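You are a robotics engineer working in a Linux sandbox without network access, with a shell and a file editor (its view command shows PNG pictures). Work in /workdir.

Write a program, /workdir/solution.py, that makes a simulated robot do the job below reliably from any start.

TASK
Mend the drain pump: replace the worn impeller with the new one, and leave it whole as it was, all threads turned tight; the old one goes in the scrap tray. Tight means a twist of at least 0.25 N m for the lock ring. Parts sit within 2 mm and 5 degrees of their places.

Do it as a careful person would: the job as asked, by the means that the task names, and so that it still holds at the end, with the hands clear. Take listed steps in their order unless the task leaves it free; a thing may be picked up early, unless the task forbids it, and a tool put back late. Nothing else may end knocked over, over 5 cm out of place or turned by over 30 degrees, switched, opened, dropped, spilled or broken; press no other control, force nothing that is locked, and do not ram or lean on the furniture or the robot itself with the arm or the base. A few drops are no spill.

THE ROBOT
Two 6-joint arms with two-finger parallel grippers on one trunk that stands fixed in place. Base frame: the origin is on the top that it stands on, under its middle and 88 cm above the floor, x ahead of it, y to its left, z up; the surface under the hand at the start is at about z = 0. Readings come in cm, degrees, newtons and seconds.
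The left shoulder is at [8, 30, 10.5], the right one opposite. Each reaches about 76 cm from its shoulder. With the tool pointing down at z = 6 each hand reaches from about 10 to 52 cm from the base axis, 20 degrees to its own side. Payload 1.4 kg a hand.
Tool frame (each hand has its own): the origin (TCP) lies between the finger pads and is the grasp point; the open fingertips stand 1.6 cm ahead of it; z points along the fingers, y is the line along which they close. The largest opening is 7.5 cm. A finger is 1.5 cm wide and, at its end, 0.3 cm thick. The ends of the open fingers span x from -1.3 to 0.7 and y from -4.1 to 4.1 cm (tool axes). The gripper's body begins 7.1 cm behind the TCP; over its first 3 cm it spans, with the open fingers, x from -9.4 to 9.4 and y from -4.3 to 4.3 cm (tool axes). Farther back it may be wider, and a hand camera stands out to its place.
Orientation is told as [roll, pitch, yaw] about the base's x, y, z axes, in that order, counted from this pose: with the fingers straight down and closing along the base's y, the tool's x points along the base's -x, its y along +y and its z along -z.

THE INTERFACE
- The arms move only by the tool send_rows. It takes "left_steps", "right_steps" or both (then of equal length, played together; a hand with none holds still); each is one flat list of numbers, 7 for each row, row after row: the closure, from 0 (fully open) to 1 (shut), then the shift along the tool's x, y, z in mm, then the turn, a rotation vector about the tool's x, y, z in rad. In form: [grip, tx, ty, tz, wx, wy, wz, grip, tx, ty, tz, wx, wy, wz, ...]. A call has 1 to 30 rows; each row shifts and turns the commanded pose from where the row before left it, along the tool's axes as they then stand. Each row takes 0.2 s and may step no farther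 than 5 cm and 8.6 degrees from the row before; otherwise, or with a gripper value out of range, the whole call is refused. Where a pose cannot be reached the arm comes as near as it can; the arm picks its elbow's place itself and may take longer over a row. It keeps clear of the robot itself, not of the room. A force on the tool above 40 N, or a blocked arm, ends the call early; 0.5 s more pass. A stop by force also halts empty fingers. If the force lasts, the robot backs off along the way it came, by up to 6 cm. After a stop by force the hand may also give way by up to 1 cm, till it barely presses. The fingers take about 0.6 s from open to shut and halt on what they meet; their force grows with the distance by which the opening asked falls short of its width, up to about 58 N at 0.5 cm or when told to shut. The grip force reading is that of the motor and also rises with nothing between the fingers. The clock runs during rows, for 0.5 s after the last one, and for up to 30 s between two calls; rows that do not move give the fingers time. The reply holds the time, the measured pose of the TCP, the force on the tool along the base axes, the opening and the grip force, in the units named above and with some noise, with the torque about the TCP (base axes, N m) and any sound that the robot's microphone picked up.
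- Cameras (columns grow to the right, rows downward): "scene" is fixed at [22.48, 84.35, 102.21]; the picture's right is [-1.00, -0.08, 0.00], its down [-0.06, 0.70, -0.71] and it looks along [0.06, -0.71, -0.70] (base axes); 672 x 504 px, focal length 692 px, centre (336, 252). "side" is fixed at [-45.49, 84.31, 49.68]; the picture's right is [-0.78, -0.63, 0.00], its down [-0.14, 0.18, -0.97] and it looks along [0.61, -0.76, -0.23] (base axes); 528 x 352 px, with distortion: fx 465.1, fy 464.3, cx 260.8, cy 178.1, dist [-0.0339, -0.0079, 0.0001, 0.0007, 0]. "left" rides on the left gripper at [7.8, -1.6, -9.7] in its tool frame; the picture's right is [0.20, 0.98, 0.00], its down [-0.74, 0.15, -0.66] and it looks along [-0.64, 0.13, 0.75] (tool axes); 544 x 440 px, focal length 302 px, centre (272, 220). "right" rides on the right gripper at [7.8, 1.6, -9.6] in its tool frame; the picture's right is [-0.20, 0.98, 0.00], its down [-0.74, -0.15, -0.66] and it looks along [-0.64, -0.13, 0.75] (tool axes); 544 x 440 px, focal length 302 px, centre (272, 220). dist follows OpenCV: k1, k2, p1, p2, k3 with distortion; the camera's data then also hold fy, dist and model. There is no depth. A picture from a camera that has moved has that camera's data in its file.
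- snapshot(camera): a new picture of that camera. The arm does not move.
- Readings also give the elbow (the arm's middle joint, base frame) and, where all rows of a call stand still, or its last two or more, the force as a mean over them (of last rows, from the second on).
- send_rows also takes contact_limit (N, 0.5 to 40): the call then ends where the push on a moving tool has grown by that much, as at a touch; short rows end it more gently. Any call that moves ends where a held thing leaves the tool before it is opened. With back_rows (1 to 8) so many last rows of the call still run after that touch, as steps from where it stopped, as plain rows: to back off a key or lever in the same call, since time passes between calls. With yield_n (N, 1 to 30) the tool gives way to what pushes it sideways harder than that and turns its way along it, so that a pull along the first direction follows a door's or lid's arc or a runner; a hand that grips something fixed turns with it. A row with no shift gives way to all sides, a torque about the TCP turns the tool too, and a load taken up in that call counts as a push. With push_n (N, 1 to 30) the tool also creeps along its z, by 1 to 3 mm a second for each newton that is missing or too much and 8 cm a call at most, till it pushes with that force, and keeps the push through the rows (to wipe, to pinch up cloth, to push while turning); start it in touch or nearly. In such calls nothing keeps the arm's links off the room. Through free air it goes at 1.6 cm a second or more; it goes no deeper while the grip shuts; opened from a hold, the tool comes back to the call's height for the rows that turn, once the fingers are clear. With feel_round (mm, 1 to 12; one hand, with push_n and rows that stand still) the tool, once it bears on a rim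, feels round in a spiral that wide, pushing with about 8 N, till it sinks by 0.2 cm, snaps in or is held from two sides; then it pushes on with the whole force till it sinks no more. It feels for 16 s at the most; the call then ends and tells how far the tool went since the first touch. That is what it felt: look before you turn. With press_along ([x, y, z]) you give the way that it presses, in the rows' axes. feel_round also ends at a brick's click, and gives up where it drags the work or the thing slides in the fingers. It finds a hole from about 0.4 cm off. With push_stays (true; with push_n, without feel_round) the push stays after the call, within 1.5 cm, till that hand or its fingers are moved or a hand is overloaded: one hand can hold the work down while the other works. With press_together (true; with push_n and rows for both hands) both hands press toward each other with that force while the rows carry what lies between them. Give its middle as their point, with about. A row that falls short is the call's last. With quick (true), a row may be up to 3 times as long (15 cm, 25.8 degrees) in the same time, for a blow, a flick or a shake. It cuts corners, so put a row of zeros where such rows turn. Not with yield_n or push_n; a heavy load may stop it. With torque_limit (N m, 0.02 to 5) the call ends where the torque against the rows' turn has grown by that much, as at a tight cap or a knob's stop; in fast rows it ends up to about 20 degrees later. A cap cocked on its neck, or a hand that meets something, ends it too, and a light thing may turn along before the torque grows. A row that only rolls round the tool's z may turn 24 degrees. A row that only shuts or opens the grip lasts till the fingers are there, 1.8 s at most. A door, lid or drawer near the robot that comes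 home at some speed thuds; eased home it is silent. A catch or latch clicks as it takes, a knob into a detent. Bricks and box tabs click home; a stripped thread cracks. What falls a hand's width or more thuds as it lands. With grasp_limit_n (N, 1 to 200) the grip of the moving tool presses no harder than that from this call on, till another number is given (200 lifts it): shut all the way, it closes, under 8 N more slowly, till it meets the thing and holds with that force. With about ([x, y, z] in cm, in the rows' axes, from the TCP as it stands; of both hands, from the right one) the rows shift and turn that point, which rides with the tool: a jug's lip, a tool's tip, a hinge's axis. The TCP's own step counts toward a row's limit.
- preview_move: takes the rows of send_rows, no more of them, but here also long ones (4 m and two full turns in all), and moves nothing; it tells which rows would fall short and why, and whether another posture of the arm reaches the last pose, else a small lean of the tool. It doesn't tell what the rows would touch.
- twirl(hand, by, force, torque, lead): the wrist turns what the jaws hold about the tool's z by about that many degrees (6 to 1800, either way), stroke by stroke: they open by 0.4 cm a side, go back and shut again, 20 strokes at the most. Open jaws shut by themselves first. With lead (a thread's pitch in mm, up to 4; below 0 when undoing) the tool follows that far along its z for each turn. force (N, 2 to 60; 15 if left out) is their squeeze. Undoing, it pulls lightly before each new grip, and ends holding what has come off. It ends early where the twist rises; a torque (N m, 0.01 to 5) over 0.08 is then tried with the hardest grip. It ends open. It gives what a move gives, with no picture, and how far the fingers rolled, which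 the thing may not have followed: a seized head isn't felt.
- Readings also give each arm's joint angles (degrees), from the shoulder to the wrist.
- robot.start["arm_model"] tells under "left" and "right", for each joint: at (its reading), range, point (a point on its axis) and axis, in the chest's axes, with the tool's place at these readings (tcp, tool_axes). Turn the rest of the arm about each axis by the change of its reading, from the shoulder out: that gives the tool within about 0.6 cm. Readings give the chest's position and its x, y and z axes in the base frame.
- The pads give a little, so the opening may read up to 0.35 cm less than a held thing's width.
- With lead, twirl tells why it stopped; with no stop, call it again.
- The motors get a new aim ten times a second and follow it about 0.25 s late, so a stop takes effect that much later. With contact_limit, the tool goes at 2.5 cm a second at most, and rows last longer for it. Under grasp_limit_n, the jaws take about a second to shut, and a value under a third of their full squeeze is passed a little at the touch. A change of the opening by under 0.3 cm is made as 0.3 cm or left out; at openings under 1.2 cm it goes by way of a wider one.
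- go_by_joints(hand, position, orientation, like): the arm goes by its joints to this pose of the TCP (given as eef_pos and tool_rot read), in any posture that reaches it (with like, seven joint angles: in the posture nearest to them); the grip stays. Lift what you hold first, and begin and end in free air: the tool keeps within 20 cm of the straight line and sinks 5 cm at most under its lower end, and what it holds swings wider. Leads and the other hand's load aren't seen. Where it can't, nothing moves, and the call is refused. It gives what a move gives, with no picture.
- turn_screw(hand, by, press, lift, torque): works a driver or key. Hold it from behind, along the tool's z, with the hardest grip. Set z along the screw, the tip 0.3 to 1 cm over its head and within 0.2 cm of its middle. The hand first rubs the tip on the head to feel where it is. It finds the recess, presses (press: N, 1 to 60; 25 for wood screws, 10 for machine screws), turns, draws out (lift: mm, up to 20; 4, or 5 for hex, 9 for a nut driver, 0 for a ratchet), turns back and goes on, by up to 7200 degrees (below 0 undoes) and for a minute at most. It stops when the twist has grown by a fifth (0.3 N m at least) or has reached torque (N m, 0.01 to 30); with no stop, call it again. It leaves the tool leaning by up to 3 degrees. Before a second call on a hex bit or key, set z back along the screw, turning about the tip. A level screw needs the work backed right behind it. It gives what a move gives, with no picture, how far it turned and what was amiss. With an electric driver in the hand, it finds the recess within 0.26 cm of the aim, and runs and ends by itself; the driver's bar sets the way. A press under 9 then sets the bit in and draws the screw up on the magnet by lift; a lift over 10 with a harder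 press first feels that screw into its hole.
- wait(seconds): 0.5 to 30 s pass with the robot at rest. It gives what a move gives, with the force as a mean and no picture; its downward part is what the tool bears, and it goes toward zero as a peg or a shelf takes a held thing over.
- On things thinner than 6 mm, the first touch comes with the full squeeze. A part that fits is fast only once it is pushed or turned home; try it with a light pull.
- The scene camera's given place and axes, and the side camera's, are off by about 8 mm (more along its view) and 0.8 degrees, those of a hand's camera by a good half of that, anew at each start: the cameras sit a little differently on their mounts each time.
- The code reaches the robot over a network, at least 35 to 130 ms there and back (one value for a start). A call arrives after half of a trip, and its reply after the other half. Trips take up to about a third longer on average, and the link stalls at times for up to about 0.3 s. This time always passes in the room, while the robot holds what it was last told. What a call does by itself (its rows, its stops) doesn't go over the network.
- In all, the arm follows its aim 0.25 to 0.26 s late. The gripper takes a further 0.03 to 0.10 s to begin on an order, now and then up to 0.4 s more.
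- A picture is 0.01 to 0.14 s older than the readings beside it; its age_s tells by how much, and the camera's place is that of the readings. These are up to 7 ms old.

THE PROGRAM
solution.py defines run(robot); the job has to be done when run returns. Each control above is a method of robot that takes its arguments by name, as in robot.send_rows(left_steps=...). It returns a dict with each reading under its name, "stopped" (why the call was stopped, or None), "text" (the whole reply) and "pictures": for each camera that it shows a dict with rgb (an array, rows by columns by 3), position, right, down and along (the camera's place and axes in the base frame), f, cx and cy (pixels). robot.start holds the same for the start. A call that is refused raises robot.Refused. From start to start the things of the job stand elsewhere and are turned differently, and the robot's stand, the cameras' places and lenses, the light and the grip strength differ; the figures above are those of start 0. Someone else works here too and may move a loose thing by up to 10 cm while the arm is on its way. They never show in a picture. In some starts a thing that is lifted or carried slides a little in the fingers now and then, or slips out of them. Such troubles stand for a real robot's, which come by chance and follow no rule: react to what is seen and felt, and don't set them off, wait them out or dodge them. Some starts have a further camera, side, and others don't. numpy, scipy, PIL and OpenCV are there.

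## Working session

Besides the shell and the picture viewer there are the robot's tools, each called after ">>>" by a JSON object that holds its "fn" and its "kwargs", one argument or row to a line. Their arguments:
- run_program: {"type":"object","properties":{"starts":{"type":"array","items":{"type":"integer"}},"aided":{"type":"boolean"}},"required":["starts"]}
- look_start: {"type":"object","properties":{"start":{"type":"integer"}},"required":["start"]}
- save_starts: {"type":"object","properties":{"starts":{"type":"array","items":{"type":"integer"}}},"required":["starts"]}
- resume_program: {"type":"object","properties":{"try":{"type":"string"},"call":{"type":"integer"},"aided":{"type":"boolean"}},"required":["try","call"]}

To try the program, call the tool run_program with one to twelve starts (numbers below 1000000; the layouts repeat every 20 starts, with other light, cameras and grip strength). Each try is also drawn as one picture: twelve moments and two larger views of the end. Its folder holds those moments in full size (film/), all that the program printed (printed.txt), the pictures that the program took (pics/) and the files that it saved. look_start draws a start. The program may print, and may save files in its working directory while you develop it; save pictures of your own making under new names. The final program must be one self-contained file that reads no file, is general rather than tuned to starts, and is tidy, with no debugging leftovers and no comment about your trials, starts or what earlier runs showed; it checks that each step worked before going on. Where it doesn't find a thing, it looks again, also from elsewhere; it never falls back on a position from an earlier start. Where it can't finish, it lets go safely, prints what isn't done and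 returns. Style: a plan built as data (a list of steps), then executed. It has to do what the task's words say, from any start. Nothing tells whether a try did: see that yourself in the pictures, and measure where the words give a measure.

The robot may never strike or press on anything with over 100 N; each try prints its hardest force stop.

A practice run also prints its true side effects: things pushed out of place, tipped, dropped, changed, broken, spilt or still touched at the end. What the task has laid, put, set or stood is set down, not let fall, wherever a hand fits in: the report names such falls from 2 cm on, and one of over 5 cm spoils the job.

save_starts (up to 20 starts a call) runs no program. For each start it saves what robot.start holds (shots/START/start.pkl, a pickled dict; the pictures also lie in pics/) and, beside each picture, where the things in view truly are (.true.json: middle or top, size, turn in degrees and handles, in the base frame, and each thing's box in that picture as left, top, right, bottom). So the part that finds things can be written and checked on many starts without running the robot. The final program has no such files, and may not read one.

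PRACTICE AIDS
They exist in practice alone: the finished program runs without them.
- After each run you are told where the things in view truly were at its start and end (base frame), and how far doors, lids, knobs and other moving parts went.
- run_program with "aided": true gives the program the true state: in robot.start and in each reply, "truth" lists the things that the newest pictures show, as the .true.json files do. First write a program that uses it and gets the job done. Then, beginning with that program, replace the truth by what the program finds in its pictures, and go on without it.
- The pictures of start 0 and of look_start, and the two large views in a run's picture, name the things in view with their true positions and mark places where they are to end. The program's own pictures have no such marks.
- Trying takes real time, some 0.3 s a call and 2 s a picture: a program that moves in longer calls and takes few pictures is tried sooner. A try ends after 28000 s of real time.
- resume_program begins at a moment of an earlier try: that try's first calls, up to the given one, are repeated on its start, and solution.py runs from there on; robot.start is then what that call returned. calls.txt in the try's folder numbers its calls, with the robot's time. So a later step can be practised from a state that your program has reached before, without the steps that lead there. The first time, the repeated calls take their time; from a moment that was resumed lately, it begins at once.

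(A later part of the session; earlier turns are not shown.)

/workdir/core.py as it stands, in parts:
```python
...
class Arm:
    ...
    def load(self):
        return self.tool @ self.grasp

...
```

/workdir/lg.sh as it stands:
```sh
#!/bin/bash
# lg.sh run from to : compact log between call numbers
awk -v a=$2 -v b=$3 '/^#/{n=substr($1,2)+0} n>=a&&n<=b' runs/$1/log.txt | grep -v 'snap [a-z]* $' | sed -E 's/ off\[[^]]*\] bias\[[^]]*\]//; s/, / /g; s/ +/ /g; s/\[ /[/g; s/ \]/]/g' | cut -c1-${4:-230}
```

>>> {"fn": "run_program", "kwargs": {
  "starts": [20,31,21,23,29,33,35,36,38,39,46,48],
  "aided": true
}}

```text
start 20: the program ran to its end; ended at 571 s after 372 calls; force stops 0; side effects: none; picture: runs/030_start20/film.png
truly, at the start (base frame, cm): inlet cover middle [32.0, -10.0, 13.0], turned -90.0 degrees; new impeller middle [31.5, 12.6, 2.7], turned -76.0 degrees; lock ring middle [32.0, -10.0, 11.0], turned -90.0 degrees; scrap top [39.0, -30.0, 1.3], turned -90.0 degrees; scrap tray middle [39.0, -30.0, 2.0], turned -90.0 degrees; wringer crank middle [34.5, 42.0, 14.5], turned to 0.0 degrees (shut 0.0, open 360.0); wringer top roller middle [33.0, 42.0, 19.9], turned to -0.0 degrees (shut 0.0, open 360.0); scrubbing brush middle [55.0, -40.0, 2.0], turned -165.0 degrees; drain pump middle [32.0, -10.0, 5.9], turned -90.0 degrees; pump board middle [33.0, -10.0, 1.0], turned -90.0 degrees; crank washer crank middle [25.0, -46.0, 21.9], turned to -0.0 degrees (shut 0.0, open 360.0); pump leaflet middle [60.0, -10.9, 14.3], turned -91.0 degrees; soap bar middle [58.0, -54.0, 1.7], turned -110.0 degrees; crank washer middle [25.0, -67.2, 12.0], turned 90.0 degrees
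truly, at the end (base frame, cm): coin trap middle [32.0, -9.9, 11.6], turned -94.0 degrees; inlet cover middle [32.0, -9.9, 13.0], turned -106.0 degrees; new impeller middle [31.9, -10.0, 10.3], turned -130.0 degrees; lock ring middle [31.9, -10.0, 11.0], turned -86.0 degrees; worn impeller middle [38.9, -30.5, 3.1], turned -127.0 degrees; scrap top [39.0, -30.0, 1.3], turned -90.0 degrees; crank washer crank middle [25.0, -46.0, 21.9], turned to -0.0 degrees (shut 0.0, open 360.0); wringer top roller middle [33.0, 42.0, 19.9], turned to -0.0 degrees (shut 0.0, open 360.0); wringer crank middle [34.5, 42.0, 14.5], turned to 0.0 degrees (shut 0.0, open 360.0); scrap tray middle [39.0, -30.0, 2.0], turned -90.0 degrees; drain pump middle [31.9, -10.0, 5.9], turned -91.0 degrees; pump board middle [33.0, -10.0, 1.0], turned -90.0 degrees; scrubbing brush middle [55.0, -40.0, 2.0], turned -165.0 degrees; crank washer middle [25.0, -67.2, 12.0], turned 90.0 degrees; pump leaflet middle [60.0, -10.9, 14.3], turned -91.0 degrees; soap bar middle [58.0, -54.0, 1.7], turned -110.0 degrees
truly, parts that move: wringer crank turns from 0 (shut) to 360 (open) degrees: 0 at the start, 0 to 0 on the way, 0 at the end; wringer top roller turns from 0 (shut) to 360 (open) degrees: -0 at the start, -0 to -0 on the way, -0 at the end; crank washer crank turns from 0 (shut) to 360 (open) degrees: -0 at the start, -0 to -0 on the way, -0 at the end
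done 372 913s

start 31: the program ran to its end; ended at 554 s after 361 calls; force stops 0; side effects: none; picture: runs/030_start31/film.png
truly, at the start (base frame, cm): coin trap middle [27.0, -5.0, 11.6], turned -90.0 degrees; inlet cover middle [27.0, -5.0, 13.0], turned -90.0 degrees; new impeller middle [27.9, 18.8, 2.7], turned -156.0 degrees; lock ring middle [27.0, -5.0, 11.0], turned -90.0 degrees; scrap top [34.0, -25.0, 1.3], turned -90.0 degrees; scrap tray middle [34.0, -25.0, 2.0], turned -90.0 degrees; scrubbing brush middle [50.0, -35.0, 2.0], turned -165.0 degrees; wringer crank middle [29.5, 47.0, 14.5], turned to 0.0 degrees (shut 0.0, open 360.0); wringer top roller middle [28.0, 47.0, 19.9], turned to -0.0 degrees (shut 0.0, open 360.0); crank washer crank middle [20.0, -41.0, 21.9], turned to -0.0 degrees (shut 0.0, open 360.0); pump leaflet middle [54.2, -7.8, 14.3], turned -89.0 degrees; soap bar middle [53.0, -49.0, 1.7], turned -110.0 degrees; drain pump middle [27.0, -5.0, 5.9], turned -90.0 degrees; pump board middle [28.0, -5.0, 1.0], turned -90.0 degrees; crank washer middle [20.0, -62.2, 12.0], turned 90.0 degrees; crank washer paddle middle [20.0, -63.0, 5.2], turned to -0.0 degrees (shut 0.0, open 360.0)
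truly, at the end (base frame, cm): coin trap middle [26.9, -4.9, 11.6], turned -92.0 degrees; inlet cover middle [26.9, -4.9, 13.0], turned -92.0 degrees; new impeller middle [27.0, -5.0, 10.3], turned 138.0 degrees; lock ring middle [27.0, -5.0, 11.0], turned -55.0 degrees; worn impeller middle [34.1, -25.1, 3.1], turned -130.0 degrees; scrap top [34.0, -25.0, 1.3], turned -90.0 degrees; crank washer crank middle [20.0, -41.0, 21.9], turned to -0.0 degrees (shut 0.0, open 360.0); wringer top roller middle [28.0, 47.0, 19.9], turned to -0.0 degrees (shut 0.0, open 360.0); wringer crank middle [29.5, 47.0, 14.5], turned to 0.0 degrees (shut 0.0, open 360.0); scrap tray middle [34.0, -25.0, 2.0], turned -90.0 degrees; drain pump middle [27.0, -5.0, 5.9], turned -91.0 degrees; pump board middle [28.0, -5.0, 1.0], turned -90.0 degrees; scrubbing brush middle [50.0, -35.0, 2.0], turned -165.0 degrees; pump leaflet middle [54.2, -7.8, 14.3], turned -89.0 degrees; crank washer middle [20.0, -62.2, 12.0], turned 90.0 degrees; soap bar middle [53.0, -49.0, 1.7], turned -110.0 degrees
truly, parts that move: wringer crank turns from 0 (shut) to 360 (open) degrees: 0 at the start, 0 to 0 on the way, 0 at the end; wringer top roller turns from 0 (shut) to 360 (open) degrees: -0 at the start, -0 to -0 on the way, -0 at the end; crank washer crank turns from 0 (shut) to 360 (open) degrees: -0 at the start, -0 to -0 on the way, -0 at the end; crank washer paddle turns from 0 (shut) to 360 (open) degrees: -0 at the start, -0 to -0 on the way, -0 at the end
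done 361 868s

start 21: the program ran to its end; ended at 612 s after 412 calls; force stops 0; side effects: none; picture: runs/030_start21/film.png
truly, at the start (base frame, cm): coin trap middle [32.0, -10.0, 11.6], turned -90.0 degrees; inlet cover middle [32.0, -10.0, 13.0], turned -90.0 degrees; new impeller middle [34.3, 9.6, 2.7], turned -76.0 degrees; lock ring middle [32.0, -10.0, 11.0], turned -90.0 degrees; scrap top [39.0, -30.0, 1.3], turned -90.0 degrees; scrap tray middle [39.0, -30.0, 2.0], turned -90.0 degrees; wringer crank middle [34.5, 42.0, 14.5], turned to 0.0 degrees (shut 0.0, open 360.0); wringer top roller middle [33.0, 42.0, 19.9], turned to -0.0 degrees (shut 0.0, open 360.0); scrubbing brush middle [55.0, -40.0, 2.0], turned -165.0 degrees; drain pump middle [32.0, -10.0, 5.9], turned -90.0 degrees; pump board middle [33.0, -10.0, 1.0], turned -90.0 degrees; crank washer crank middle [25.0, -46.0, 21.9], turned to -0.0 degrees (shut 0.0, open 360.0); pump leaflet middle [57.0, -10.0, 14.3], turned -90.0 degrees; island cupboard drawer middle [46.2, 22.0, -14.3], slid to 0.0 (shut 0.0, open 42.0); soap bar middle [58.0, -54.0, 1.7], turned -110.0 degrees; drawer unit top drawer middle [46.2, -52.0, -14.3], slid to 0.0 (shut 0.0, open 42.0)
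truly, at the end (base frame, cm): coin trap middle [32.0, -10.0, 11.6], turned -119.0 degrees; inlet cover middle [32.0, -10.0, 13.0], turned -98.0 degrees; new impeller middle [31.9, -10.0, 10.3], turned -128.0 degrees; lock ring middle [31.9, -10.0, 11.0], turned -55.0 degrees; worn impeller middle [39.1, -29.9, 3.1], turned -127.0 degrees; scrap top [39.0, -30.0, 1.3], turned -90.0 degrees; crank washer crank middle [25.0, -46.0, 21.9], turned to -0.0 degrees (shut 0.0, open 360.0); wringer top roller middle [33.0, 42.0, 19.9], turned to -0.0 degrees (shut 0.0, open 360.0); wringer crank middle [34.5, 42.0, 14.5], turned to 0.0 degrees (shut 0.0, open 360.0); scrap tray middle [39.0, -30.0, 2.0], turned -90.0 degrees; drain pump middle [31.9, -10.0, 5.9], turned -90.0 degrees; pump board middle [33.0, -10.0, 1.0], turned -90.0 degrees; scrubbing brush middle [55.0, -40.0, 2.0], turned -165.0 degrees; pump leaflet middle [57.0, -10.0, 14.3], turned -90.0 degrees; crank washer middle [25.0, -67.2, 12.0], turned 90.0 degrees; island cupboard drawer middle [46.2, 22.0, -14.3], slid to 0.0 (shut 0.0, open 42.0)
truly, parts that move: wringer crank turns from 0 (shut) to 360 (open) degrees: 0 at the start, 0 to 0 on the way, 0 at the end; wringer top roller turns from 0 (shut) to 360 (open) degrees: -0 at the start, -0 to -0 on the way, -0 at the end; crank washer crank turns from 0 (shut) to 360 (open) degrees: -0 at the start, -0 to -0 on the way, -0 at the end; island cupboard drawer slides from 0 (shut) to 420 (open) mm: 0 at the start, 0 to 0 on the way, 0 at the end; drawer unit top drawer slides from 0 (shut) to 420 (open) mm: 0 at the start, 0 to 0 on the way, 0 at the end; crank washer paddle turns from 0 (shut) to 360 (open) degrees: -0 at the start, -0 to -0 on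 the way, -0 at the end
186   a pose is out of the left arm's reach
190   the new impeller does not come down to its place
done 412 953s

start 23: the program ran to its end; ended at 634 s after 404 calls; force stops 0; side effects: none; picture: runs/030_start23/film.png
truly, at the start (base frame, cm): coin trap middle [32.0, -5.0, 11.6], turned -90.0 degrees; inlet cover middle [32.0, -5.0, 13.0], turned -90.0 degrees; new impeller middle [30.3, 11.4, 2.7], turned -39.0 degrees; lock ring middle [32.0, -5.0, 11.0], turned -90.0 degrees; scrap top [39.0, -25.0, 1.3], turned -90.0 degrees; scrap tray middle [39.0, -25.0, 2.0], turned -90.0 degrees; wringer crank middle [34.5, 47.0, 14.5], turned to 0.0 degrees (shut 0.0, open 360.0); scrubbing brush middle [55.0, -35.0, 2.0], turned -165.0 degrees; wringer top roller middle [33.0, 47.0, 19.9], turned to -0.0 degrees (shut 0.0, open 360.0); crank washer crank middle [25.0, -41.0, 21.9], turned to -0.0 degrees (shut 0.0, open 360.0); island cupboard drawer middle [46.2, 27.0, -14.3], slid to 0.0 (shut 0.0, open 42.0); drain pump middle [32.0, -5.0, 5.9], turned -90.0 degrees; pump board middle [33.0, -5.0, 1.0], turned -90.0 degrees; soap bar middle [58.0, -49.0, 1.7], turned -110.0 degrees; pump leaflet middle [57.0, -5.0, 14.3], turned -90.0 degrees; crank washer middle [25.0, -62.2, 12.0], turned 90.0 degrees
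truly, at the end (base frame, cm): coin trap middle [32.0, -4.9, 11.6], turned -61.0 degrees; inlet cover middle [32.1, -4.9, 13.0], turned 28.0 degrees; new impeller middle [32.0, -5.0, 10.3], turned -56.0 degrees; lock ring middle [32.0, -5.0, 11.0], turned -57.0 degrees; worn impeller middle [39.0, -25.2, 3.1], turned -126.0 degrees; scrap top [39.0, -25.0, 1.3], turned -90.0 degrees; crank washer crank middle [25.0, -41.0, 21.9], turned to -0.0 degrees (shut 0.0, open 360.0); wringer top roller middle [33.0, 47.0, 19.9], turned to -0.0 degrees (shut 0.0, open 360.0); wringer crank middle [34.5, 47.0, 14.5], turned to 0.0 degrees (shut 0.0, open 360.0); scrap tray middle [39.0, -25.0, 2.0], turned -90.0 degrees; drain pump middle [32.0, -5.0, 5.9], turned -90.0 degrees; pump board middle [33.0, -5.0, 1.0], turned -90.0 degrees; scrubbing brush middle [55.0, -35.0, 2.0], turned -165.0 degrees; pump leaflet middle [57.0, -5.0, 14.3], turned -90.0 degrees; crank washer middle [25.0, -62.2, 12.0], turned 90.0 degrees; island cupboard drawer middle [46.2, 27.0, -14.3], slid to 0.0 (shut 0.0, open 42.0)
truly, parts that move: wringer crank turns from 0 (shut) to 360 (open) degrees: 0 at the start, 0 to 0 on the way, 0 at the end; wringer top roller turns from 0 (shut) to 360 (open) degrees: -0 at the start, -0 to -0 on the way, -0 at the end; crank washer crank turns from 0 (shut) to 360 (open) degrees: -0 at the start, -0 to -0 on the way, -0 at the end; island cupboard drawer slides from 0 (shut) to 420 (open) mm: 0 at the start, 0 to 0 on the way, 0 at the end
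done 404 1125s

start 29: the simulator could not run this start; take another

start 33: the program ran to its end; ended at 586 s after 381 calls; force stops 0; side effects: none; picture: runs/030_start33/film.png
truly, at the start (base frame, cm): coin trap middle [32.0, -5.0, 11.6], turned -90.0 degrees; inlet cover middle [32.0, -5.0, 13.0], turned -90.0 degrees; new impeller middle [28.9, 12.3, 2.7], turned 143.0 degrees; lock ring middle [32.0, -5.0, 11.0], turned -90.0 degrees; scrap top [39.0, -25.0, 1.3], turned -90.0 degrees; scrap tray middle [39.0, -25.0, 2.0], turned -90.0 degrees; wringer crank middle [34.5, 47.0, 14.5], turned to 0.0 degrees (shut 0.0, open 360.0); scrubbing brush middle [55.0, -35.0, 2.0], turned -165.0 degrees; wringer top roller middle [33.0, 47.0, 19.9], turned to -0.0 degrees (shut 0.0, open 360.0); crank washer crank middle [25.0, -41.0, 21.9], turned to -0.0 degrees (shut 0.0, open 360.0); drain pump middle [32.0, -5.0, 5.9], turned -90.0 degrees; pump board middle [33.0, -5.0, 1.0], turned -90.0 degrees; soap bar middle [58.0, -49.0, 1.7], turned -110.0 degrees; pump leaflet middle [58.3, -6.3, 14.3], turned -93.0 degrees; crank washer middle [25.0, -62.2, 12.0], turned 90.0 degrees; crank washer paddle middle [25.0, -63.0, 5.2], turned to -0.0 degrees (shut 0.0, open 360.0)
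truly, at the end (base frame, cm): coin trap middle [32.1, -5.0, 11.6], turned -42.0 degrees; inlet cover middle [32.0, -4.9, 13.0], turned -25.0 degrees; new impeller middle [32.0, -5.0, 10.3], turned 127.0 degrees; lock ring middle [32.0, -5.0, 11.0], turned -41.0 degrees; worn impeller middle [39.4, -25.2, 3.1], turned -126.0 degrees; scrap top [39.0, -25.0, 1.3], turned -90.0 degrees; crank washer crank middle [25.0, -41.0, 21.9], turned to -0.0 degrees (shut 0.0, open 360.0); wringer top roller middle [33.0, 47.0, 19.9], turned to -0.0 degrees (shut 0.0, open 360.0); wringer crank middle [34.5, 47.0, 14.5], turned to 0.0 degrees (shut 0.0, open 360.0); scrap tray middle [39.0, -25.0, 2.0], turned -90.0 degrees; drain pump middle [32.0, -5.0, 5.9], turned -90.0 degrees; pump board middle [33.0, -5.0, 1.0], turned -90.0 degrees; scrubbing brush middle [55.0, -35.0, 2.0], turned -165.0 degrees; crank washer middle [25.0, -62.2, 12.0], turned 90.0 degrees; pump leaflet middle [58.3, -6.3, 14.3], turned -93.0 degrees; crank washer paddle middle [25.0, -63.0, 5.2], turned to -0.0 degrees (shut 0.0, open 360.0)
truly, parts that move: wringer crank turns from 0 (shut) to 360 (open) degrees: 0 at the start, 0 to 0 on the way, 0 at the end; wringer top roller turns from 0 (shut) to 360 (open) degrees: -0 at the start, -0 to -0 on the way, -0 at the end; crank washer crank turns from 0 (shut) to 360 (open) degrees: -0 at the start, -0 to -0 on the way, -0 at the end; crank washer paddle turns from 0 (shut) to 360 (open) degrees: -0 at the start, -0 to -0 on the way, -0 at the end
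252   the inlet cover does not go home
done 381 907s

start 35: the program ran to its end; ended at 560 s after 359 calls; force stops 0; side effects: none; picture: runs/030_start35/film.png
truly, at the start (base frame, cm): coin trap middle [32.0, -5.0, 11.6], turned -90.0 degrees; inlet cover middle [32.0, -5.0, 13.0], turned -90.0 degrees; new impeller middle [33.8, 17.7, 2.7], turned 36.0 degrees; lock ring middle [32.0, -5.0, 11.0], turned -90.0 degrees; scrap top [39.0, -25.0, 1.3], turned -90.0 degrees; scrap tray middle [39.0, -25.0, 2.0], turned -90.0 degrees; wringer crank middle [34.5, 47.0, 14.5], turned to 0.0 degrees (shut 0.0, open 360.0); scrubbing brush middle [55.0, -35.0, 2.0], turned -165.0 degrees; wringer top roller middle [33.0, 47.0, 19.9], turned to -0.0 degrees (shut 0.0, open 360.0); crank washer crank middle [25.0, -41.0, 21.9], turned to -0.0 degrees (shut 0.0, open 360.0); drain pump middle [32.0, -5.0, 5.9], turned -90.0 degrees; pump board middle [33.0, -5.0, 1.0], turned -90.0 degrees; soap bar middle [58.0, -49.0, 1.7], turned -110.0 degrees; pump leaflet middle [59.7, -7.5, 14.3], turned -88.0 degrees; crank washer middle [25.0, -62.2, 12.0], turned 90.0 degrees; crank washer paddle middle [25.0, -63.0, 5.2], turned to -0.0 degrees (shut 0.0, open 360.0)
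truly, at the end (base frame, cm): coin trap middle [32.0, -4.9, 11.6], turned -123.0 degrees; inlet cover middle [32.0, -4.9, 13.0], turned -92.0 degrees; new impeller middle [32.0, -4.9, 10.3], turned -23.0 degrees; lock ring middle [32.0, -4.9, 11.0], turned -66.0 degrees; worn impeller middle [39.2, -25.2, 3.1], turned -126.0 degrees; scrap top [39.0, -25.0, 1.3], turned -90.0 degrees; crank washer crank middle [25.0, -41.0, 21.9], turned to -0.0 degrees (shut 0.0, open 360.0); wringer top roller middle [33.0, 47.0, 19.9], turned to -0.0 degrees (shut 0.0, open 360.0); wringer crank middle [34.5, 47.0, 14.5], turned to 0.0 degrees (shut 0.0, open 360.0); scrap tray middle [39.0, -25.0, 2.0], turned -90.0 degrees; drain pump middle [32.0, -4.9, 5.9], turned -91.0 degrees; pump board middle [33.0, -5.0, 1.0], turned -90.0 degrees; scrubbing brush middle [55.0, -35.0, 2.0], turned -165.0 degrees; crank washer middle [25.0, -62.2, 12.0], turned 90.0 degrees; pump leaflet middle [59.7, -7.5, 14.3], turned -88.0 degrees; crank washer paddle middle [25.0, -63.0, 5.2], turned to -0.0 degrees (shut 0.0, open 360.0)
truly, parts that move: wringer crank turns from 0 (shut) to 360 (open) degrees: 0 at the start, 0 to 0 on the way, 0 at the end; wringer top roller turns from 0 (shut) to 360 (open) degrees: -0 at the start, -0 to -0 on the way, -0 at the end; crank washer crank turns from 0 (shut) to 360 (open) degrees: -0 at the start, -0 to -0 on the way, -0 at the end; crank washer paddle turns from 0 (shut) to 360 (open) degrees: -0 at the start, -0 to -0 on the way, -0 at the end
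done 359 895s

start 36: the program ran to its end; ended at 388 s after 261 calls; force stops 0; side effects: dp trap is still touched; picture: runs/030_start36/film.png
truly, at the start (base frame, cm): coin trap middle [32.0, -5.0, 11.6], turned -90.0 degrees; inlet cover middle [32.0, -5.0, 13.0], turned -90.0 degrees; new impeller middle [34.6, 13.4, 2.7], turned 41.0 degrees; lock ring middle [32.0, -5.0, 11.0], turned -90.0 degrees; scrap top [39.0, -25.0, 1.3], turned -90.0 degrees; scrap tray middle [39.0, -25.0, 2.0], turned -90.0 degrees; wringer crank middle [34.5, 47.0, 14.5], turned to 0.0 degrees (shut 0.0, open 360.0); scrubbing brush middle [55.0, -35.0, 2.0], turned -165.0 degrees; wringer top roller middle [33.0, 47.0, 19.9], turned to -0.0 degrees (shut 0.0, open 360.0); crank washer crank middle [25.0, -41.0, 21.9], turned to -0.0 degrees (shut 0.0, open 360.0); drain pump middle [32.0, -5.0, 5.9], turned -90.0 degrees; pump board middle [33.0, -5.0, 1.0], turned -90.0 degrees; soap bar middle [58.0, -49.0, 1.7], turned -110.0 degrees; pump leaflet middle [58.1, -5.5, 14.3], turned -90.0 degrees; crank washer middle [25.0, -62.2, 12.0], turned 90.0 degrees
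truly, at the end (base frame, cm): coin trap middle [33.0, -4.5, 13.5], turned -91.0 degrees; inlet cover middle [30.0, -29.0, 2.7], turned -131.0 degrees; new impeller middle [32.0, -5.0, 10.3], turned -42.0 degrees; lock ring middle [26.9, -21.9, 1.9], turned -69.0 degrees; worn impeller middle [39.2, -25.4, 3.1], turned -125.0 degrees; scrap top [39.0, -25.0, 1.3], turned -90.0 degrees; drain pump middle [32.0, -5.0, 5.9], turned -90.0 degrees; pump board middle [33.0, -5.0, 1.0], turned -90.0 degrees; wringer top roller middle [33.0, 47.0, 19.9], turned to -0.0 degrees (shut 0.0, open 360.0); wringer crank middle [34.5, 47.0, 14.5], turned to 0.0 degrees (shut 0.0, open 360.0); pump leaflet middle [58.1, -5.5, 14.3], turned -90.0 degrees; scrap tray middle [39.0, -25.0, 2.0], turned -90.0 degrees; crank washer crank middle [25.0, -41.0, 21.9], turned to -0.0 degrees (shut 0.0, open 360.0); scrubbing brush middle [55.0, -35.0, 2.0], turned -165.0 degrees
truly, parts that move: wringer crank turns from 0 (shut) to 360 (open) degrees: 0 at the start, 0 to 0 on the way, 0 at the end; wringer top roller turns from 0 (shut) to 360 (open) degrees: -0 at the start, -0 to -0 on the way, -0 at the end; crank washer crank turns from 0 (shut) to 360 (open) degrees: -0 at the start, -0 to -0 on the way, -0 at the end
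202   the coin trap is not where it was
206   the coin trap is not where it was
242   the coin trap does not go home
261   the coin trap does not go home
FAILED 261 Trouble('the coin trap does not go home')

start 38: the program ran to its end; ended at 44 s after 29 calls; force stops 0; side effects: none; picture: runs/030_start38/film.png
truly, at the start (base frame, cm): coin trap middle [32.0, -5.0, 11.6], turned -90.0 degrees; inlet cover middle [32.0, -5.0, 13.0], turned -90.0 degrees; new impeller middle [31.4, 12.2, 2.7], turned 151.0 degrees; lock ring middle [32.0, -5.0, 11.0], turned -90.0 degrees; scrap top [39.0, -25.0, 1.3], turned -90.0 degrees; scrap tray middle [39.0, -25.0, 2.0], turned -90.0 degrees; wringer crank middle [34.5, 47.0, 14.5], turned to 0.0 degrees (shut 0.0, open 360.0); scrubbing brush middle [55.0, -35.0, 2.0], turned -165.0 degrees; wringer top roller middle [33.0, 47.0, 19.9], turned to -0.0 degrees (shut 0.0, open 360.0); crank washer crank middle [25.0, -41.0, 21.9], turned to -0.0 degrees (shut 0.0, open 360.0); drain pump middle [32.0, -5.0, 5.9], turned -90.0 degrees; pump board middle [33.0, -5.0, 1.0], turned -90.0 degrees; soap bar middle [58.0, -49.0, 1.7], turned -110.0 degrees; pump leaflet middle [57.0, -5.0, 14.3], turned -90.0 degrees; crank washer middle [25.0, -62.2, 12.0], turned 90.0 degrees
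truly, at the end (base frame, cm): inlet cover middle [32.0, -5.0, 13.0], turned -90.0 degrees; new impeller middle [31.4, 12.2, 2.7], turned 151.0 degrees; lock ring middle [32.0, -5.0, 11.0], turned -90.0 degrees; scrap top [39.0, -25.0, 1.3], turned -90.0 degrees; crank washer crank middle [25.0, -41.0, 21.9], turned to -0.0 degrees (shut 0.0, open 360.0); scrap tray middle [39.0, -25.0, 2.0], turned -90.0 degrees; drain pump middle [32.0, -5.0, 5.9], turned -90.0 degrees; pump board middle [33.0, -5.0, 1.0], turned -90.0 degrees; scrubbing brush middle [55.0, -35.0, 2.0], turned -165.0 degrees; pump leaflet middle [57.0, -5.0, 14.3], turned -90.0 degrees; crank washer middle [25.0, -62.2, 12.0], turned 90.0 degrees; soap bar middle [58.0, -49.0, 1.7], turned -110.0 degrees
truly, parts that move: wringer crank turns from 0 (shut) to 360 (open) degrees: 0 at the start, 0 to 0 on the way, 0 at the end; wringer top roller turns from 0 (shut) to 360 (open) degrees: -0 at the start, -0 to -0 on the way, -0 at the end; crank washer crank turns from 0 (shut) to 360 (open) degrees: -0 at the start, -0 to -0 on the way, -0 at the end
11   the left camera does not show the fingers
17   the left camera does not show the fingers
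23   the left camera does not show the fingers
29   the left camera does not show the fingers
FAILED 29 Trouble('the left camera does not show the fingers')

start 39: the program ran to its end; ended at 584 s after 350 calls; force stops 0; side effects: none; picture: runs/030_start39/film.png
truly, at the start (base frame, cm): coin trap middle [32.0, -5.0, 11.6], turned -90.0 degrees; inlet cover middle [32.0, -5.0, 13.0], turned -90.0 degrees; new impeller middle [33.3, 16.6, 2.7], turned 36.0 degrees; lock ring middle [32.0, -5.0, 11.0], turned -90.0 degrees; scrap top [39.0, -25.0, 1.3], turned -90.0 degrees; scrap tray middle [39.0, -25.0, 2.0], turned -90.0 degrees; wringer crank middle [34.5, 47.0, 14.5], turned to 0.0 degrees (shut 0.0, open 360.0); scrubbing brush middle [55.0, -35.0, 2.0], turned -165.0 degrees; wringer top roller middle [33.0, 47.0, 19.9], turned to -0.0 degrees (shut 0.0, open 360.0); crank washer crank middle [25.0, -41.0, 21.9], turned to -0.0 degrees (shut 0.0, open 360.0); island cupboard drawer middle [46.2, 27.0, -14.3], slid to 0.0 (shut 0.0, open 42.0); drain pump middle [32.0, -5.0, 5.9], turned -90.0 degrees; pump board middle [33.0, -5.0, 1.0], turned -90.0 degrees; soap bar middle [58.0, -49.0, 1.7], turned -110.0 degrees; pump leaflet middle [58.8, -5.8, 14.3], turned -95.0 degrees; crank washer middle [25.0, -62.2, 12.0], turned 90.0 degrees
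truly, at the end (base frame, cm): coin trap middle [31.9, -4.9, 11.6], turned -111.0 degrees; inlet cover middle [31.9, -5.0, 13.0], turned -81.0 degrees; new impeller middle [32.0, -5.0, 10.3], turned 7.0 degrees; lock ring middle [32.0, -5.0, 11.0], turned -5.0 degrees; worn impeller middle [39.2, -25.2, 3.1], turned -124.0 degrees; scrap top [39.0, -25.0, 1.3], turned -90.0 degrees; crank washer crank middle [25.0, -41.0, 21.9], turned to -0.0 degrees (shut 0.0, open 360.0); wringer top roller middle [33.0, 47.0, 19.9], turned to -0.0 degrees (shut 0.0, open 360.0); wringer crank middle [34.5, 47.0, 14.5], turned to 0.0 degrees (shut 0.0, open 360.0); scrap tray middle [39.0, -25.0, 2.0], turned -90.0 degrees; drain pump middle [32.0, -5.0, 5.9], turned -91.0 degrees; pump board middle [33.0, -5.0, 1.0], turned -90.0 degrees; scrubbing brush middle [55.0, -35.0, 2.0], turned -165.0 degrees; crank washer middle [25.0, -62.2, 12.0], turned 90.0 degrees; pump leaflet middle [58.8, -5.8, 14.3], turned -95.0 degrees; island cupboard drawer middle [46.2, 27.0, -14.3], slid to 0.0 (shut 0.0, open 42.0)
truly, parts that move: wringer crank turns from 0 (shut) to 360 (open) degrees: 0 at the start, 0 to 0 on the way, 0 at the end; wringer top roller turns from 0 (shut) to 360 (open) degrees: -0 at the start, -0 to -0 on the way, -0 at the end; crank washer crank turns from 0 (shut) to 360 (open) degrees: -0 at the start, -0 to -0 on the way, -0 at the end; island cupboard drawer slides from 0 (shut) to 420 (open) mm: 0 at the start, 0 to 0 on the way, 0 at the end; crank washer paddle turns from 0 (shut) to 360 (open) degrees: -0 at the start, -0 to -0 on the way, -0 at the end
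192   the coin trap is not where it was
done 350 907s

start 46: the program ran to its end; ended at 570 s after 373 calls; force stops 0; side effects: none; picture: runs/030_start46/film.png
truly, at the start (base frame, cm): coin trap middle [32.0, -10.0, 11.6], turned -90.0 degrees; inlet cover middle [32.0, -10.0, 13.0], turned -90.0 degrees; new impeller middle [30.4, 4.6, 2.7], turned 30.0 degrees; lock ring middle [32.0, -10.0, 11.0], turned -90.0 degrees; scrap top [39.0, -30.0, 1.3], turned -90.0 degrees; scrap tray middle [39.0, -30.0, 2.0], turned -90.0 degrees; wringer crank middle [34.5, 42.0, 14.5], turned to 0.0 degrees (shut 0.0, open 360.0); wringer top roller middle [33.0, 42.0, 19.9], turned to -0.0 degrees (shut 0.0, open 360.0); scrubbing brush middle [55.0, -40.0, 2.0], turned -165.0 degrees; drain pump middle [32.0, -10.0, 5.9], turned -90.0 degrees; pump leaflet middle [57.7, -13.0, 14.3], turned -90.0 degrees; pump board middle [33.0, -10.0, 1.0], turned -90.0 degrees; crank washer crank middle [25.0, -46.0, 21.9], turned to -0.0 degrees (shut 0.0, open 360.0); soap bar middle [58.0, -54.0, 1.7], turned -110.0 degrees; crank washer middle [25.0, -67.2, 12.0], turned 90.0 degrees
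truly, at the end (base frame, cm): coin trap middle [31.9, -10.0, 11.6], turned -92.0 degrees; inlet cover middle [31.9, -10.0, 13.0], turned -100.0 degrees; new impeller middle [32.0, -10.0, 10.3], turned 18.0 degrees; lock ring middle [32.0, -10.0, 11.0], turned -50.0 degrees; worn impeller middle [39.3, -30.5, 3.1], turned -127.0 degrees; scrap top [39.0, -30.0, 1.3], turned -90.0 degrees; crank washer crank middle [25.0, -46.0, 21.9], turned to -0.0 degrees (shut 0.0, open 360.0); wringer crank middle [34.5, 42.0, 14.5], turned to 0.0 degrees (shut 0.0, open 360.0); scrap tray middle [39.0, -30.0, 2.0], turned -90.0 degrees; drain pump middle [32.0, -10.0, 5.9], turned -91.0 degrees; pump board middle [33.0, -10.0, 1.0], turned -90.0 degrees; scrubbing brush middle [55.0, -40.0, 2.0], turned -165.0 degrees; pump leaflet middle [57.7, -13.0, 14.3], turned -90.0 degrees; crank washer middle [25.0, -67.2, 12.0], turned 90.0 degrees; soap bar middle [58.0, -54.0, 1.7], turned -110.0 degrees
truly, parts that move: wringer crank turns from 0 (shut) to 360 (open) degrees: 0 at the start, 0 to 0 on the way, 0 at the end; wringer top roller turns from 0 (shut) to 360 (open) degrees: -0 at the start, -0 to -0 on the way, -0 at the end; crank washer crank turns from 0 (shut) to 360 (open) degrees: -0 at the start, -0 to -0 on the way, -0 at the end
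done 373 918s

start 48: the program ran to its end; ended at 598 s after 361 calls; force stops 0; side effects: none; picture: runs/030_start48/film.png
truly, at the start (base frame, cm): inlet cover middle [27.0, -5.0, 13.0], turned -90.0 degrees; new impeller middle [29.1, 16.5, 2.7], turned -153.0 degrees; lock ring middle [27.0, -5.0, 11.0], turned -90.0 degrees; scrap top [34.0, -25.0, 1.3], turned -90.0 degrees; scrap tray middle [34.0, -25.0, 2.0], turned -90.0 degrees; scrubbing brush middle [50.0, -35.0, 2.0], turned -165.0 degrees; wringer crank middle [29.5, 47.0, 14.5], turned to 0.0 degrees (shut 0.0, open 360.0); wringer top roller middle [28.0, 47.0, 19.9], turned to -0.0 degrees (shut 0.0, open 360.0); crank washer crank middle [20.0, -41.0, 21.9], turned to -0.0 degrees (shut 0.0, open 360.0); soap bar middle [53.0, -49.0, 1.7], turned -110.0 degrees; pump leaflet middle [52.7, -6.0, 14.3], turned -89.0 degrees; drain pump middle [27.0, -5.0, 5.9], turned -90.0 degrees; pump board middle [28.0, -5.0, 1.0], turned -90.0 degrees; crank washer middle [20.0, -62.2, 12.0], turned 90.0 degrees
truly, at the end (base frame, cm): coin trap middle [26.9, -5.0, 11.6], turned 144.0 degrees; inlet cover middle [26.9, -5.0, 13.0], turned -96.0 degrees; new impeller middle [27.0, -5.0, 10.3], turned 147.0 degrees; lock ring middle [27.0, -5.0, 11.0], turned -72.0 degrees; worn impeller middle [34.0, -25.3, 3.1], turned -132.0 degrees; scrap top [34.0, -25.0, 1.3], turned -90.0 degrees; crank washer crank middle [20.0, -41.0, 21.9], turned to -0.0 degrees (shut 0.0, open 360.0); wringer top roller middle [28.0, 47.0, 19.9], turned to -0.0 degrees (shut 0.0, open 360.0); wringer crank middle [29.5, 47.0, 14.5], turned to 0.0 degrees (shut 0.0, open 360.0); scrap tray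 middle [34.0, -25.0, 2.0], turned -90.0 degrees; drain pump middle [27.0, -5.0, 5.9], turned -90.0 degrees; pump board middle [28.0, -5.0, 1.0], turned -90.0 degrees; scrubbing brush middle [50.0, -35.0, 2.0], turned -165.0 degrees; pump leaflet middle [52.7, -6.0, 14.3], turned -89.0 degrees; crank washer middle [20.0, -62.2, 12.0], turned 90.0 degrees; soap bar middle [53.0, -49.0, 1.7], turned -110.0 degrees
truly, parts that move: wringer crank turns from 0 (shut) to 360 (open) degrees: 0 at the start, 0 to 0 on the way, 0 at the end; wringer top roller turns from 0 (shut) to 360 (open) degrees: -0 at the start, -0 to -0 on the way, -0 at the end; crank washer crank turns from 0 (shut) to 360 (open) degrees: -0 at the start, -0 to -0 on the way, -0 at the end
done 361 958s
```

```bash
cd /workdir; ./lg.sh 030_start36 198 244 230 | grep -v -E 'File|\^|snap (left|right)$|sight_pump'
```

```text
#198 t314 l lower_onto_pump/let_go/go n5 p[32.42 -5.13 17.23] F[-3.0 3.2 -2.4] T[-0.05 -0.05 0.0] g2.34/0.0 
 sight_seated [0.01 0.02 8.62] ax[0.2 0.3]
== 10 fit the coin trap 476s [-0.02 -0.08 -0.16 -0.14 -0.08 -0.15 0.37 0.87 0.94 0.75 0.67 0.67]
 best_grasp right swing-30 tilt10
#200 t318 l withdraw/travel/go n20 p[25.0 30.34 20.2] F[1.3 -0.3 1.4] T[0.02 -0.02 0.07] g2.34/0.2 
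#201 t323 r pick_up/travel/go n21 p[23.41 7.02 8.93] F[1.3 2.2 1.4] T[-0.09 -0.02 0.06] g4.17/0.0 
 sight_loose coin trap None sup41 sh0.46
!! the coin trap is not where it was
#203 t327 r survey/travel/go n17 p[23.57 -17.39 20.12] F[1.2 2.2 2.5] T[0.01 -0.05 -0.05] g7.46/0.1 
 sight_loose coin trap [24.09 6.81 0.32] ax[-0. 1.1] sup50 sh0.96
 best_grasp right swing-30 tilt10
#205 t332 r pick_up/travel/go n17 p[23.35 7.13 8.5] F[2.5 3.0 0.8] T[-0.02 0.02 0.01] g4.17/0.1 
 sight_loose coin trap None sup44 sh0.50
!! the coin trap is not where it was
#207 t336 r survey/travel/go n17 p[23.47 -17.39 19.95] F[0.4 2.1 2.0] T[0.04 -0.05 -0.07] g7.46/0.1 
 sight_loose coin trap [24.12 6.87 0.33] ax[0.3 1.4] sup51 sh1.00
 best_grasp right swing-30 tilt10
#209 t340 r pick_up/travel/go n17 p[23.3 6.99 7.88] F[2.5 4.8 0.3] T[-0.01 0.05 0.03] g4.17/0.0 
 sight_loose coin trap [23.98 7.05 1.22] ax[0.6 1.4] sup45 sh0.50
#211 t342 r pick_up/close_on/go n4 p[23.23 7.13 6.32] F[-0.4 -1.2 1.1] T[-0.03 0.02 0.04] g4.17/0.0 
 sight_loose coin trap [23.81 7.06 1.21] ax[0.6 0.8] sup72 sh0.76
#213 t343 r pick_up/close_on/go n4 p[23.23 7.22 4.94] F[0.2 -0.2 1.0] T[-0.01 0.06 0.03] g4.17/0.1 
 sight_loose coin trap [23.8 7.08 1.16] ax[0.2 -0.] sup75 sh0.75
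#215 t344 r pick_up/close_on/go n3 p[23.11 6.95 4.08] F[2.8 3.1 2.8] T[-0.02 0.11 0.05] g4.17/0.8 T[23.1 7.2 2.3]y-98t2 
 sight_loose coin trap [23.68 7.08 1.51] ax[-0.6 -0.4] sup65 sh0.74
#217 t346 r pick_up/close_on/go n3 p[23.1 6.96 4.11] F[1.7 3.2 2.0] T[-0.04 0.09 0.08] g4.17/0.7 T[23.1 7.2 2.3]y-98t3 
 sight_loose coin trap [23.7 7.12 1.53] ax[-1.1 -0.5] sup68 sh0.78
#219 t347 r pick_up/close_on/go n3 p[23.05 7.0 4.14] F[2.3 2.9 1.3] T[-0.01 0.02 0.05] g4.17/0.5 
 sight_loose coin trap [23.69 7.16 1.55] ax[-1.7 -0.4] sup69 sh0.80
#221 t348 r pick_up/close_on/relax n1 p[23.08 6.97 4.1] F[0.5 -0.3 -0.1] T[0.02 -0.02 0.02] g4.17/0.8 
#222 t350 r grip n3 p[23.13 6.93 4.11] F[-1.1 -1.1 1.1] T[0.0 0.02 -0.04] g2.31/26.3 T[23.2 7.0 2.2]y-100t0 
#223 t351 r pick_up/bring/go n2 p[23.2 7.03 4.96] F[-0.6 -0.7 -2.0] T[0.01 0.02 -0.03] g2.31/27.2 T[23.3 7.1 3.0]y-100t0 
#224 t354 r lower_onto_pump/travel/go n16 p[32.56 -5.48 15.19] F[2.1 3.7 2.0] T[-0.05 0.01 -0.06] g2.31/27.1 T[32.4 -5.1 13.6]y-91t1 
 sight_load sup30 sh0.33 grasp[0.19 0.36 2.45] pitch-8.7 at[0.15 0.13 12.61] ax[-0.2 0.3]
#226 t356 r lower_onto_pump/bring/go n4 p[32.49 -5.53 14.64] F[2.5 2.8 2.1] T[-0.09 -0.03 -0.03] g2.31/27.5 T[32.4 -5.1 13.1]y-91t1 
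 sight_load sup40 sh0.45 grasp[0.83 0.28 2.04] pitch-16.8 at[-0.37 -0.46 12.38] ax[5.6 6.]
#228 t358 r lower_onto_pump/bring/go n5 p[32.24 -5.51 13.95] F[1.4 2.2 1.7] T[-0.04 0.0 -0.05] g2.31/27.1 T[32.2 -5.0 12.5]y-90t6 
 sight_load sup31 sh0.35 grasp[0.83 0.28 2.04] pitch-16.8 at[-0.53 -0.29 11.69] ax[0.9 0.5]
#230 t360 r lower_onto_pump/bring/go n4 p[32.28 -5.5 13.61] F[-0.6 0.3 2.0] T[0.0 0.09 0.04] g2.31/27.2 T[32.2 -5.0 12.2]y-90t6 
 sight_load sup30 sh0.34 grasp[0.83 0.28 2.04] pitch-16.8 at[-0.56 -0.26 11.43] ax[1. 0.4]
#232 t361 r lower_onto_pump/bring/go n4 p[32.29 -5.48 13.53] F[-2.1 -0.6 0.8] T[-0.05 0.05 0.03] g2.31/26.7 T[32.2 -5.0 12.1]y-91t6 
 sight_load sup31 sh0.34 grasp[0.83 0.28 2.04] pitch-16.8 at[-0.57 -0.24 11.33] ax[1.2 0.4]
#234 t363 r lower_onto_pump/bring/go n4 p[32.3 -5.48 13.53] F[-2.2 0.7 5.2] T[-0.03 -0.02 0.01] g2.31/27.1 
 sight_load sup24 sh0.38 grasp[0.83 0.28 2.04] pitch-16.8 at[-0.56 -0.24 11.32] ax[1.1 0.3]
#236 t364 r lower_onto_pump/bring/go n4 p[32.3 -5.48 13.53] F[-1.8 -0.1 4.3] T[0.0 -0.01 -0.02] g2.31/27.6 
 sight_load sup28 sh0.32 grasp[0.83 0.28 2.04] pitch-16.8 at[-0.57 -0.24 11.34] ax[1.2 0.4]
#238 t366 r lower_onto_pump/bring/go n4 p[32.3 -5.47 13.52] F[-1.9 -0.7 4.1] T[0.0 0.02 0.01] g2.31/27.1 
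 sight_load sup29 sh0.33 grasp[0.83 0.28 2.04] pitch-16.8 at[-0.57 -0.24 11.33] ax[1.1 0.4]
#240 t369 r lower_onto_pump/bring/go n9 p[32.24 -5.48 13.41] F[-2.1 0.6 10.2] T[-0.06 -0.11 -0.02] g2.31/26.9 T[32.2 -5.0 12.1]y-91t8 
#242 t370 r lower_onto_pump/bring/go n5 p[32.82 -5.22 14.65] F[-3.2 -2.0 -2.3] T[0.0 -0.02 -0.01] g2.31/26.7 T[32.7 -4.7 13.3]y-91t8 
!! the coin trap does not go home
#243 t372 r lower_onto_pump/travel/go n6 p[32.96 -5.11 15.28] F[1.7 1.9 1.5] T[0.0 0.07 -0.02] g2.31/26.0 T[32.9 -4.6 13.8]y-91t9 
 sight_load sup28 sh0.32 grasp[0.83 0.28 2.04] pitch-16.8 at[0.24 0.16 12.98] ax[-0.5 -0.2]
```

```bash
cd /workdir && cat sf.py; ls runs/030_start38/fits; python3 - <<'E'
import pickle,sys
sys.path.insert(0,'/workdir')
import core
for n in ('002','006','008','010'):
    try: d=pickle.load(open(f'runs/030_start38/fits/{n}.pkl','rb'))
    except Exception as e: print(n,e);continue
    print(n,d['side'],[(round(f[-1].support),round(f[-1].share,2)) for f in d['fits']][:4])
E
```

```text
#!/usr/bin/env python
"""sf.py run n[:fitidx] ... [--crop x0,y0,x1,y1] [--sc s] [--cols c] [--raw] : pictures with the model outlines of a fit (default: best)"""
import sys,pickle,numpy as np,cv2,core as c
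np.set_printoptions(precision=2,suppress=True,linewidth=200)
def load(run,n):
    d=pickle.load(open(f'/workdir/runs/{run}/fits/{int(n):03d}.pkl','rb'))
    v=c.View.__new__(c.View);v.rgb=d['rgb'].astype(np.float32)/255;v.size=np.array(v.rgb.shape[1::-1]);v.focal=d['focal'];v.centre=d['centre'];v.camera=d['camera'];v.maps={}
    return v,d
def draw(v,fits,sc=1.5,crop=None):
    im=cv2.resize((v.rgb[...,::-1]**0.8*255).astype(np.uint8),None,fx=sc,fy=sc,interpolation=cv2.INTER_CUBIC)
    for pieces,guess,spread,pivot,behind,before,reach,f in fits:
        P,N,S=v.outline([*behind,*c.placed(pieces,f.pose),*before])
        if len(P)<2: continue
        px=v.pixels(P);m,t=v.edges(px,N,S,2.5)
        for p,mm,tt in zip(px,m,t):
            cv2.circle(im,tuple(np.round(((p+.5)*sc-.5)*16).astype(int)),14,(0,255,0) if tt>.3 and abs(mm)<1.2 else (0,0,255) if tt>.3 else (255,0,255),-1,cv2.LINE_AA,4)
    if crop: im=im[int(crop[1]*sc):int(crop[3]*sc),int(crop[0]*sc):int(crop[2]*sc)]
    return np.ascontiguousarray(im)
def sheet(ims,cols,path='/workdir/v/a.png'):
    while len(ims)%cols: ims.append(ims[0]*0)
    cv2.imwrite(path,np.vstack([np.hstack(ims[i:i+cols]) for i in range(0,len(ims),cols)]))
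if __name__=='__main__':
    a=sys.argv[1:];opt=lambda k,d:(a.pop(a.index(k)+1),a.remove(k))[0] if k in a else d
    crop=opt('--crop',None);crop=crop and list(map(int,crop.split(',')));sc=float(opt('--sc',1));cols=int(opt('--cols',2));raw='--raw' in a and not a.remove('--raw')
    ims=[]
    for s in a:
        if '_start' in s: run=s;continue
        n,*i=s.split(':');v,d=load(run,n);F=d['fits']
        if i: F=[F[int(k)] for k in i[0].split(',')]
        else:
            g={}
            for f in F: g.setdefault((len(f[0]),f[0][0].stuff),[]).append(f)
            F=[max(x,key=lambda f:f[-1].support*f[-1].share) for x in g.values()]
        print(n,[(f[0][0].stuff,round(f[-1].support),round(f[-1].share,2)) for f in F])
        im=draw(v,[] if raw else F,sc,crop);cv2.putText(im,n,(4,14),0,.5,(0,255,255),1);ims.append(im)
    sheet(ims,min(cols,len(ims)))
002.pkl
004.pkl
007.pkl
009.pkl
011.pkl
013.pkl
015.pkl
017.pkl
019.pkl
021.pkl
023.pkl
025.pkl
027.pkl
029.pkl
002 right [(152, 0.82), (153, 0.82), (68, 0.7), (68, 0.7)]
006 [Errno 2] No such file or directory: 'runs/030_start38/fits/006.pkl'
008 [Errno 2] No such file or directory: 'runs/030_start38/fits/008.pkl'
010 [Errno 2] No such file or directory: 'runs/030_start38/fits/010.pkl'
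```

```bash
cd /workdir && python3 sf.py 030_start36 202 203 218 225 --sc 1.2 && cp v/a.png v/b.png && python3 sf.py 030_start38 007:1 009:1 002:1 004 --sc 1.2
```

```text
202 [('blue', 41, 0.46)]Traceback (most recent call last):
  File "/workdir/sf.py", line 28, in <module>
    n,*i=s.split(':');v,d=load(run,n);F=d['fits']
                          ~~~~^^^^^^^
  File "/workdir/sf.py", line 6, in load
    d=pickle.load(open(f'/workdir/runs/{run}/fits/{int(n):03d}.pkl','rb'))
                  ~~~~^^^^^^^^^^^^^^^^^^^^^^^^^^^^^^^^^^^^^^^^^^^^^^^^^^^
FileNotFoundError: [Errno 2] No such file or directory: '/workdir/runs/030_start36/fits/203.pkl'
```

View /workdir/v/b.png

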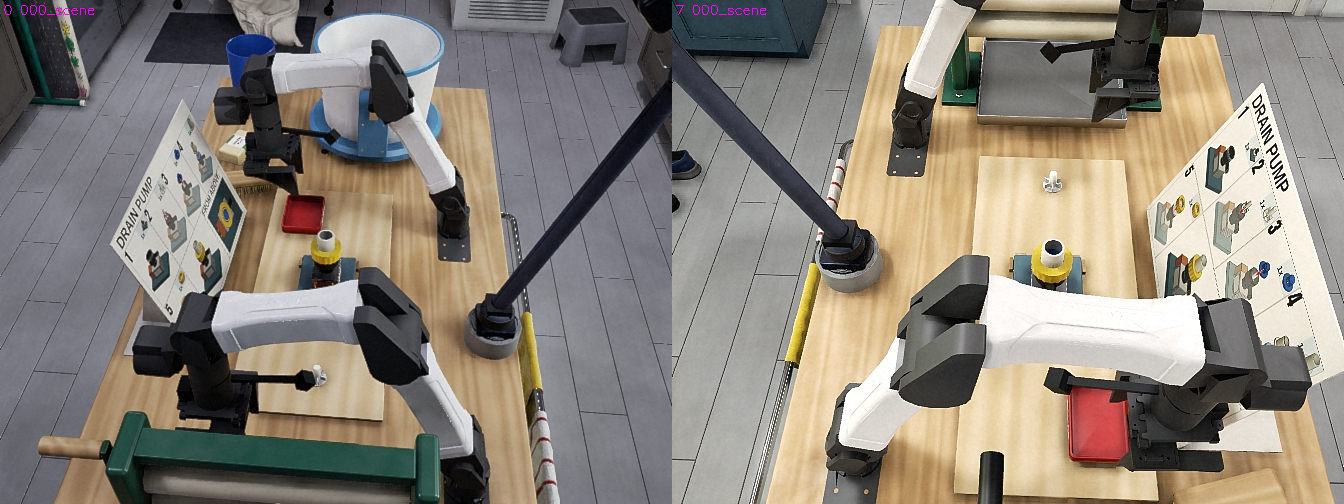

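View /workdir/v/a.png

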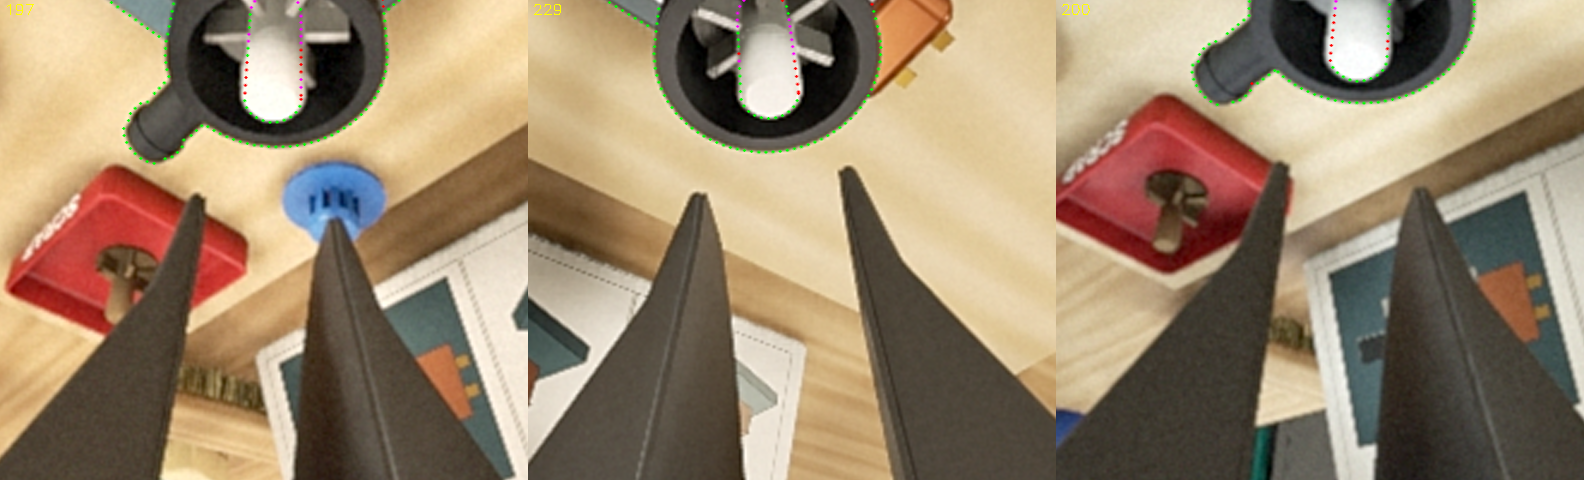

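```bash
cd /workdir && python3 sf.py 030_start36 202 212 218 225 --sc 1.2 && cp v/a.png v/b.png && python3 sf.py 030_start38 007:1 009:1 002:1 004 --sc 1.2
```

```text
202 [('blue', 41, 0.46)]
212 [('blue', 72, 0.76)]
218 [('blue', 68, 0.78)]
225 [('plate', 174, 0.89), ('blue', 30, 0.33)]
007 [('dark', 87, 0.43)]
009 [('dark', 58, 0.28)]
002 [('dark', 153, 0.82)]
004 [('red', 94, 0.81)]
```

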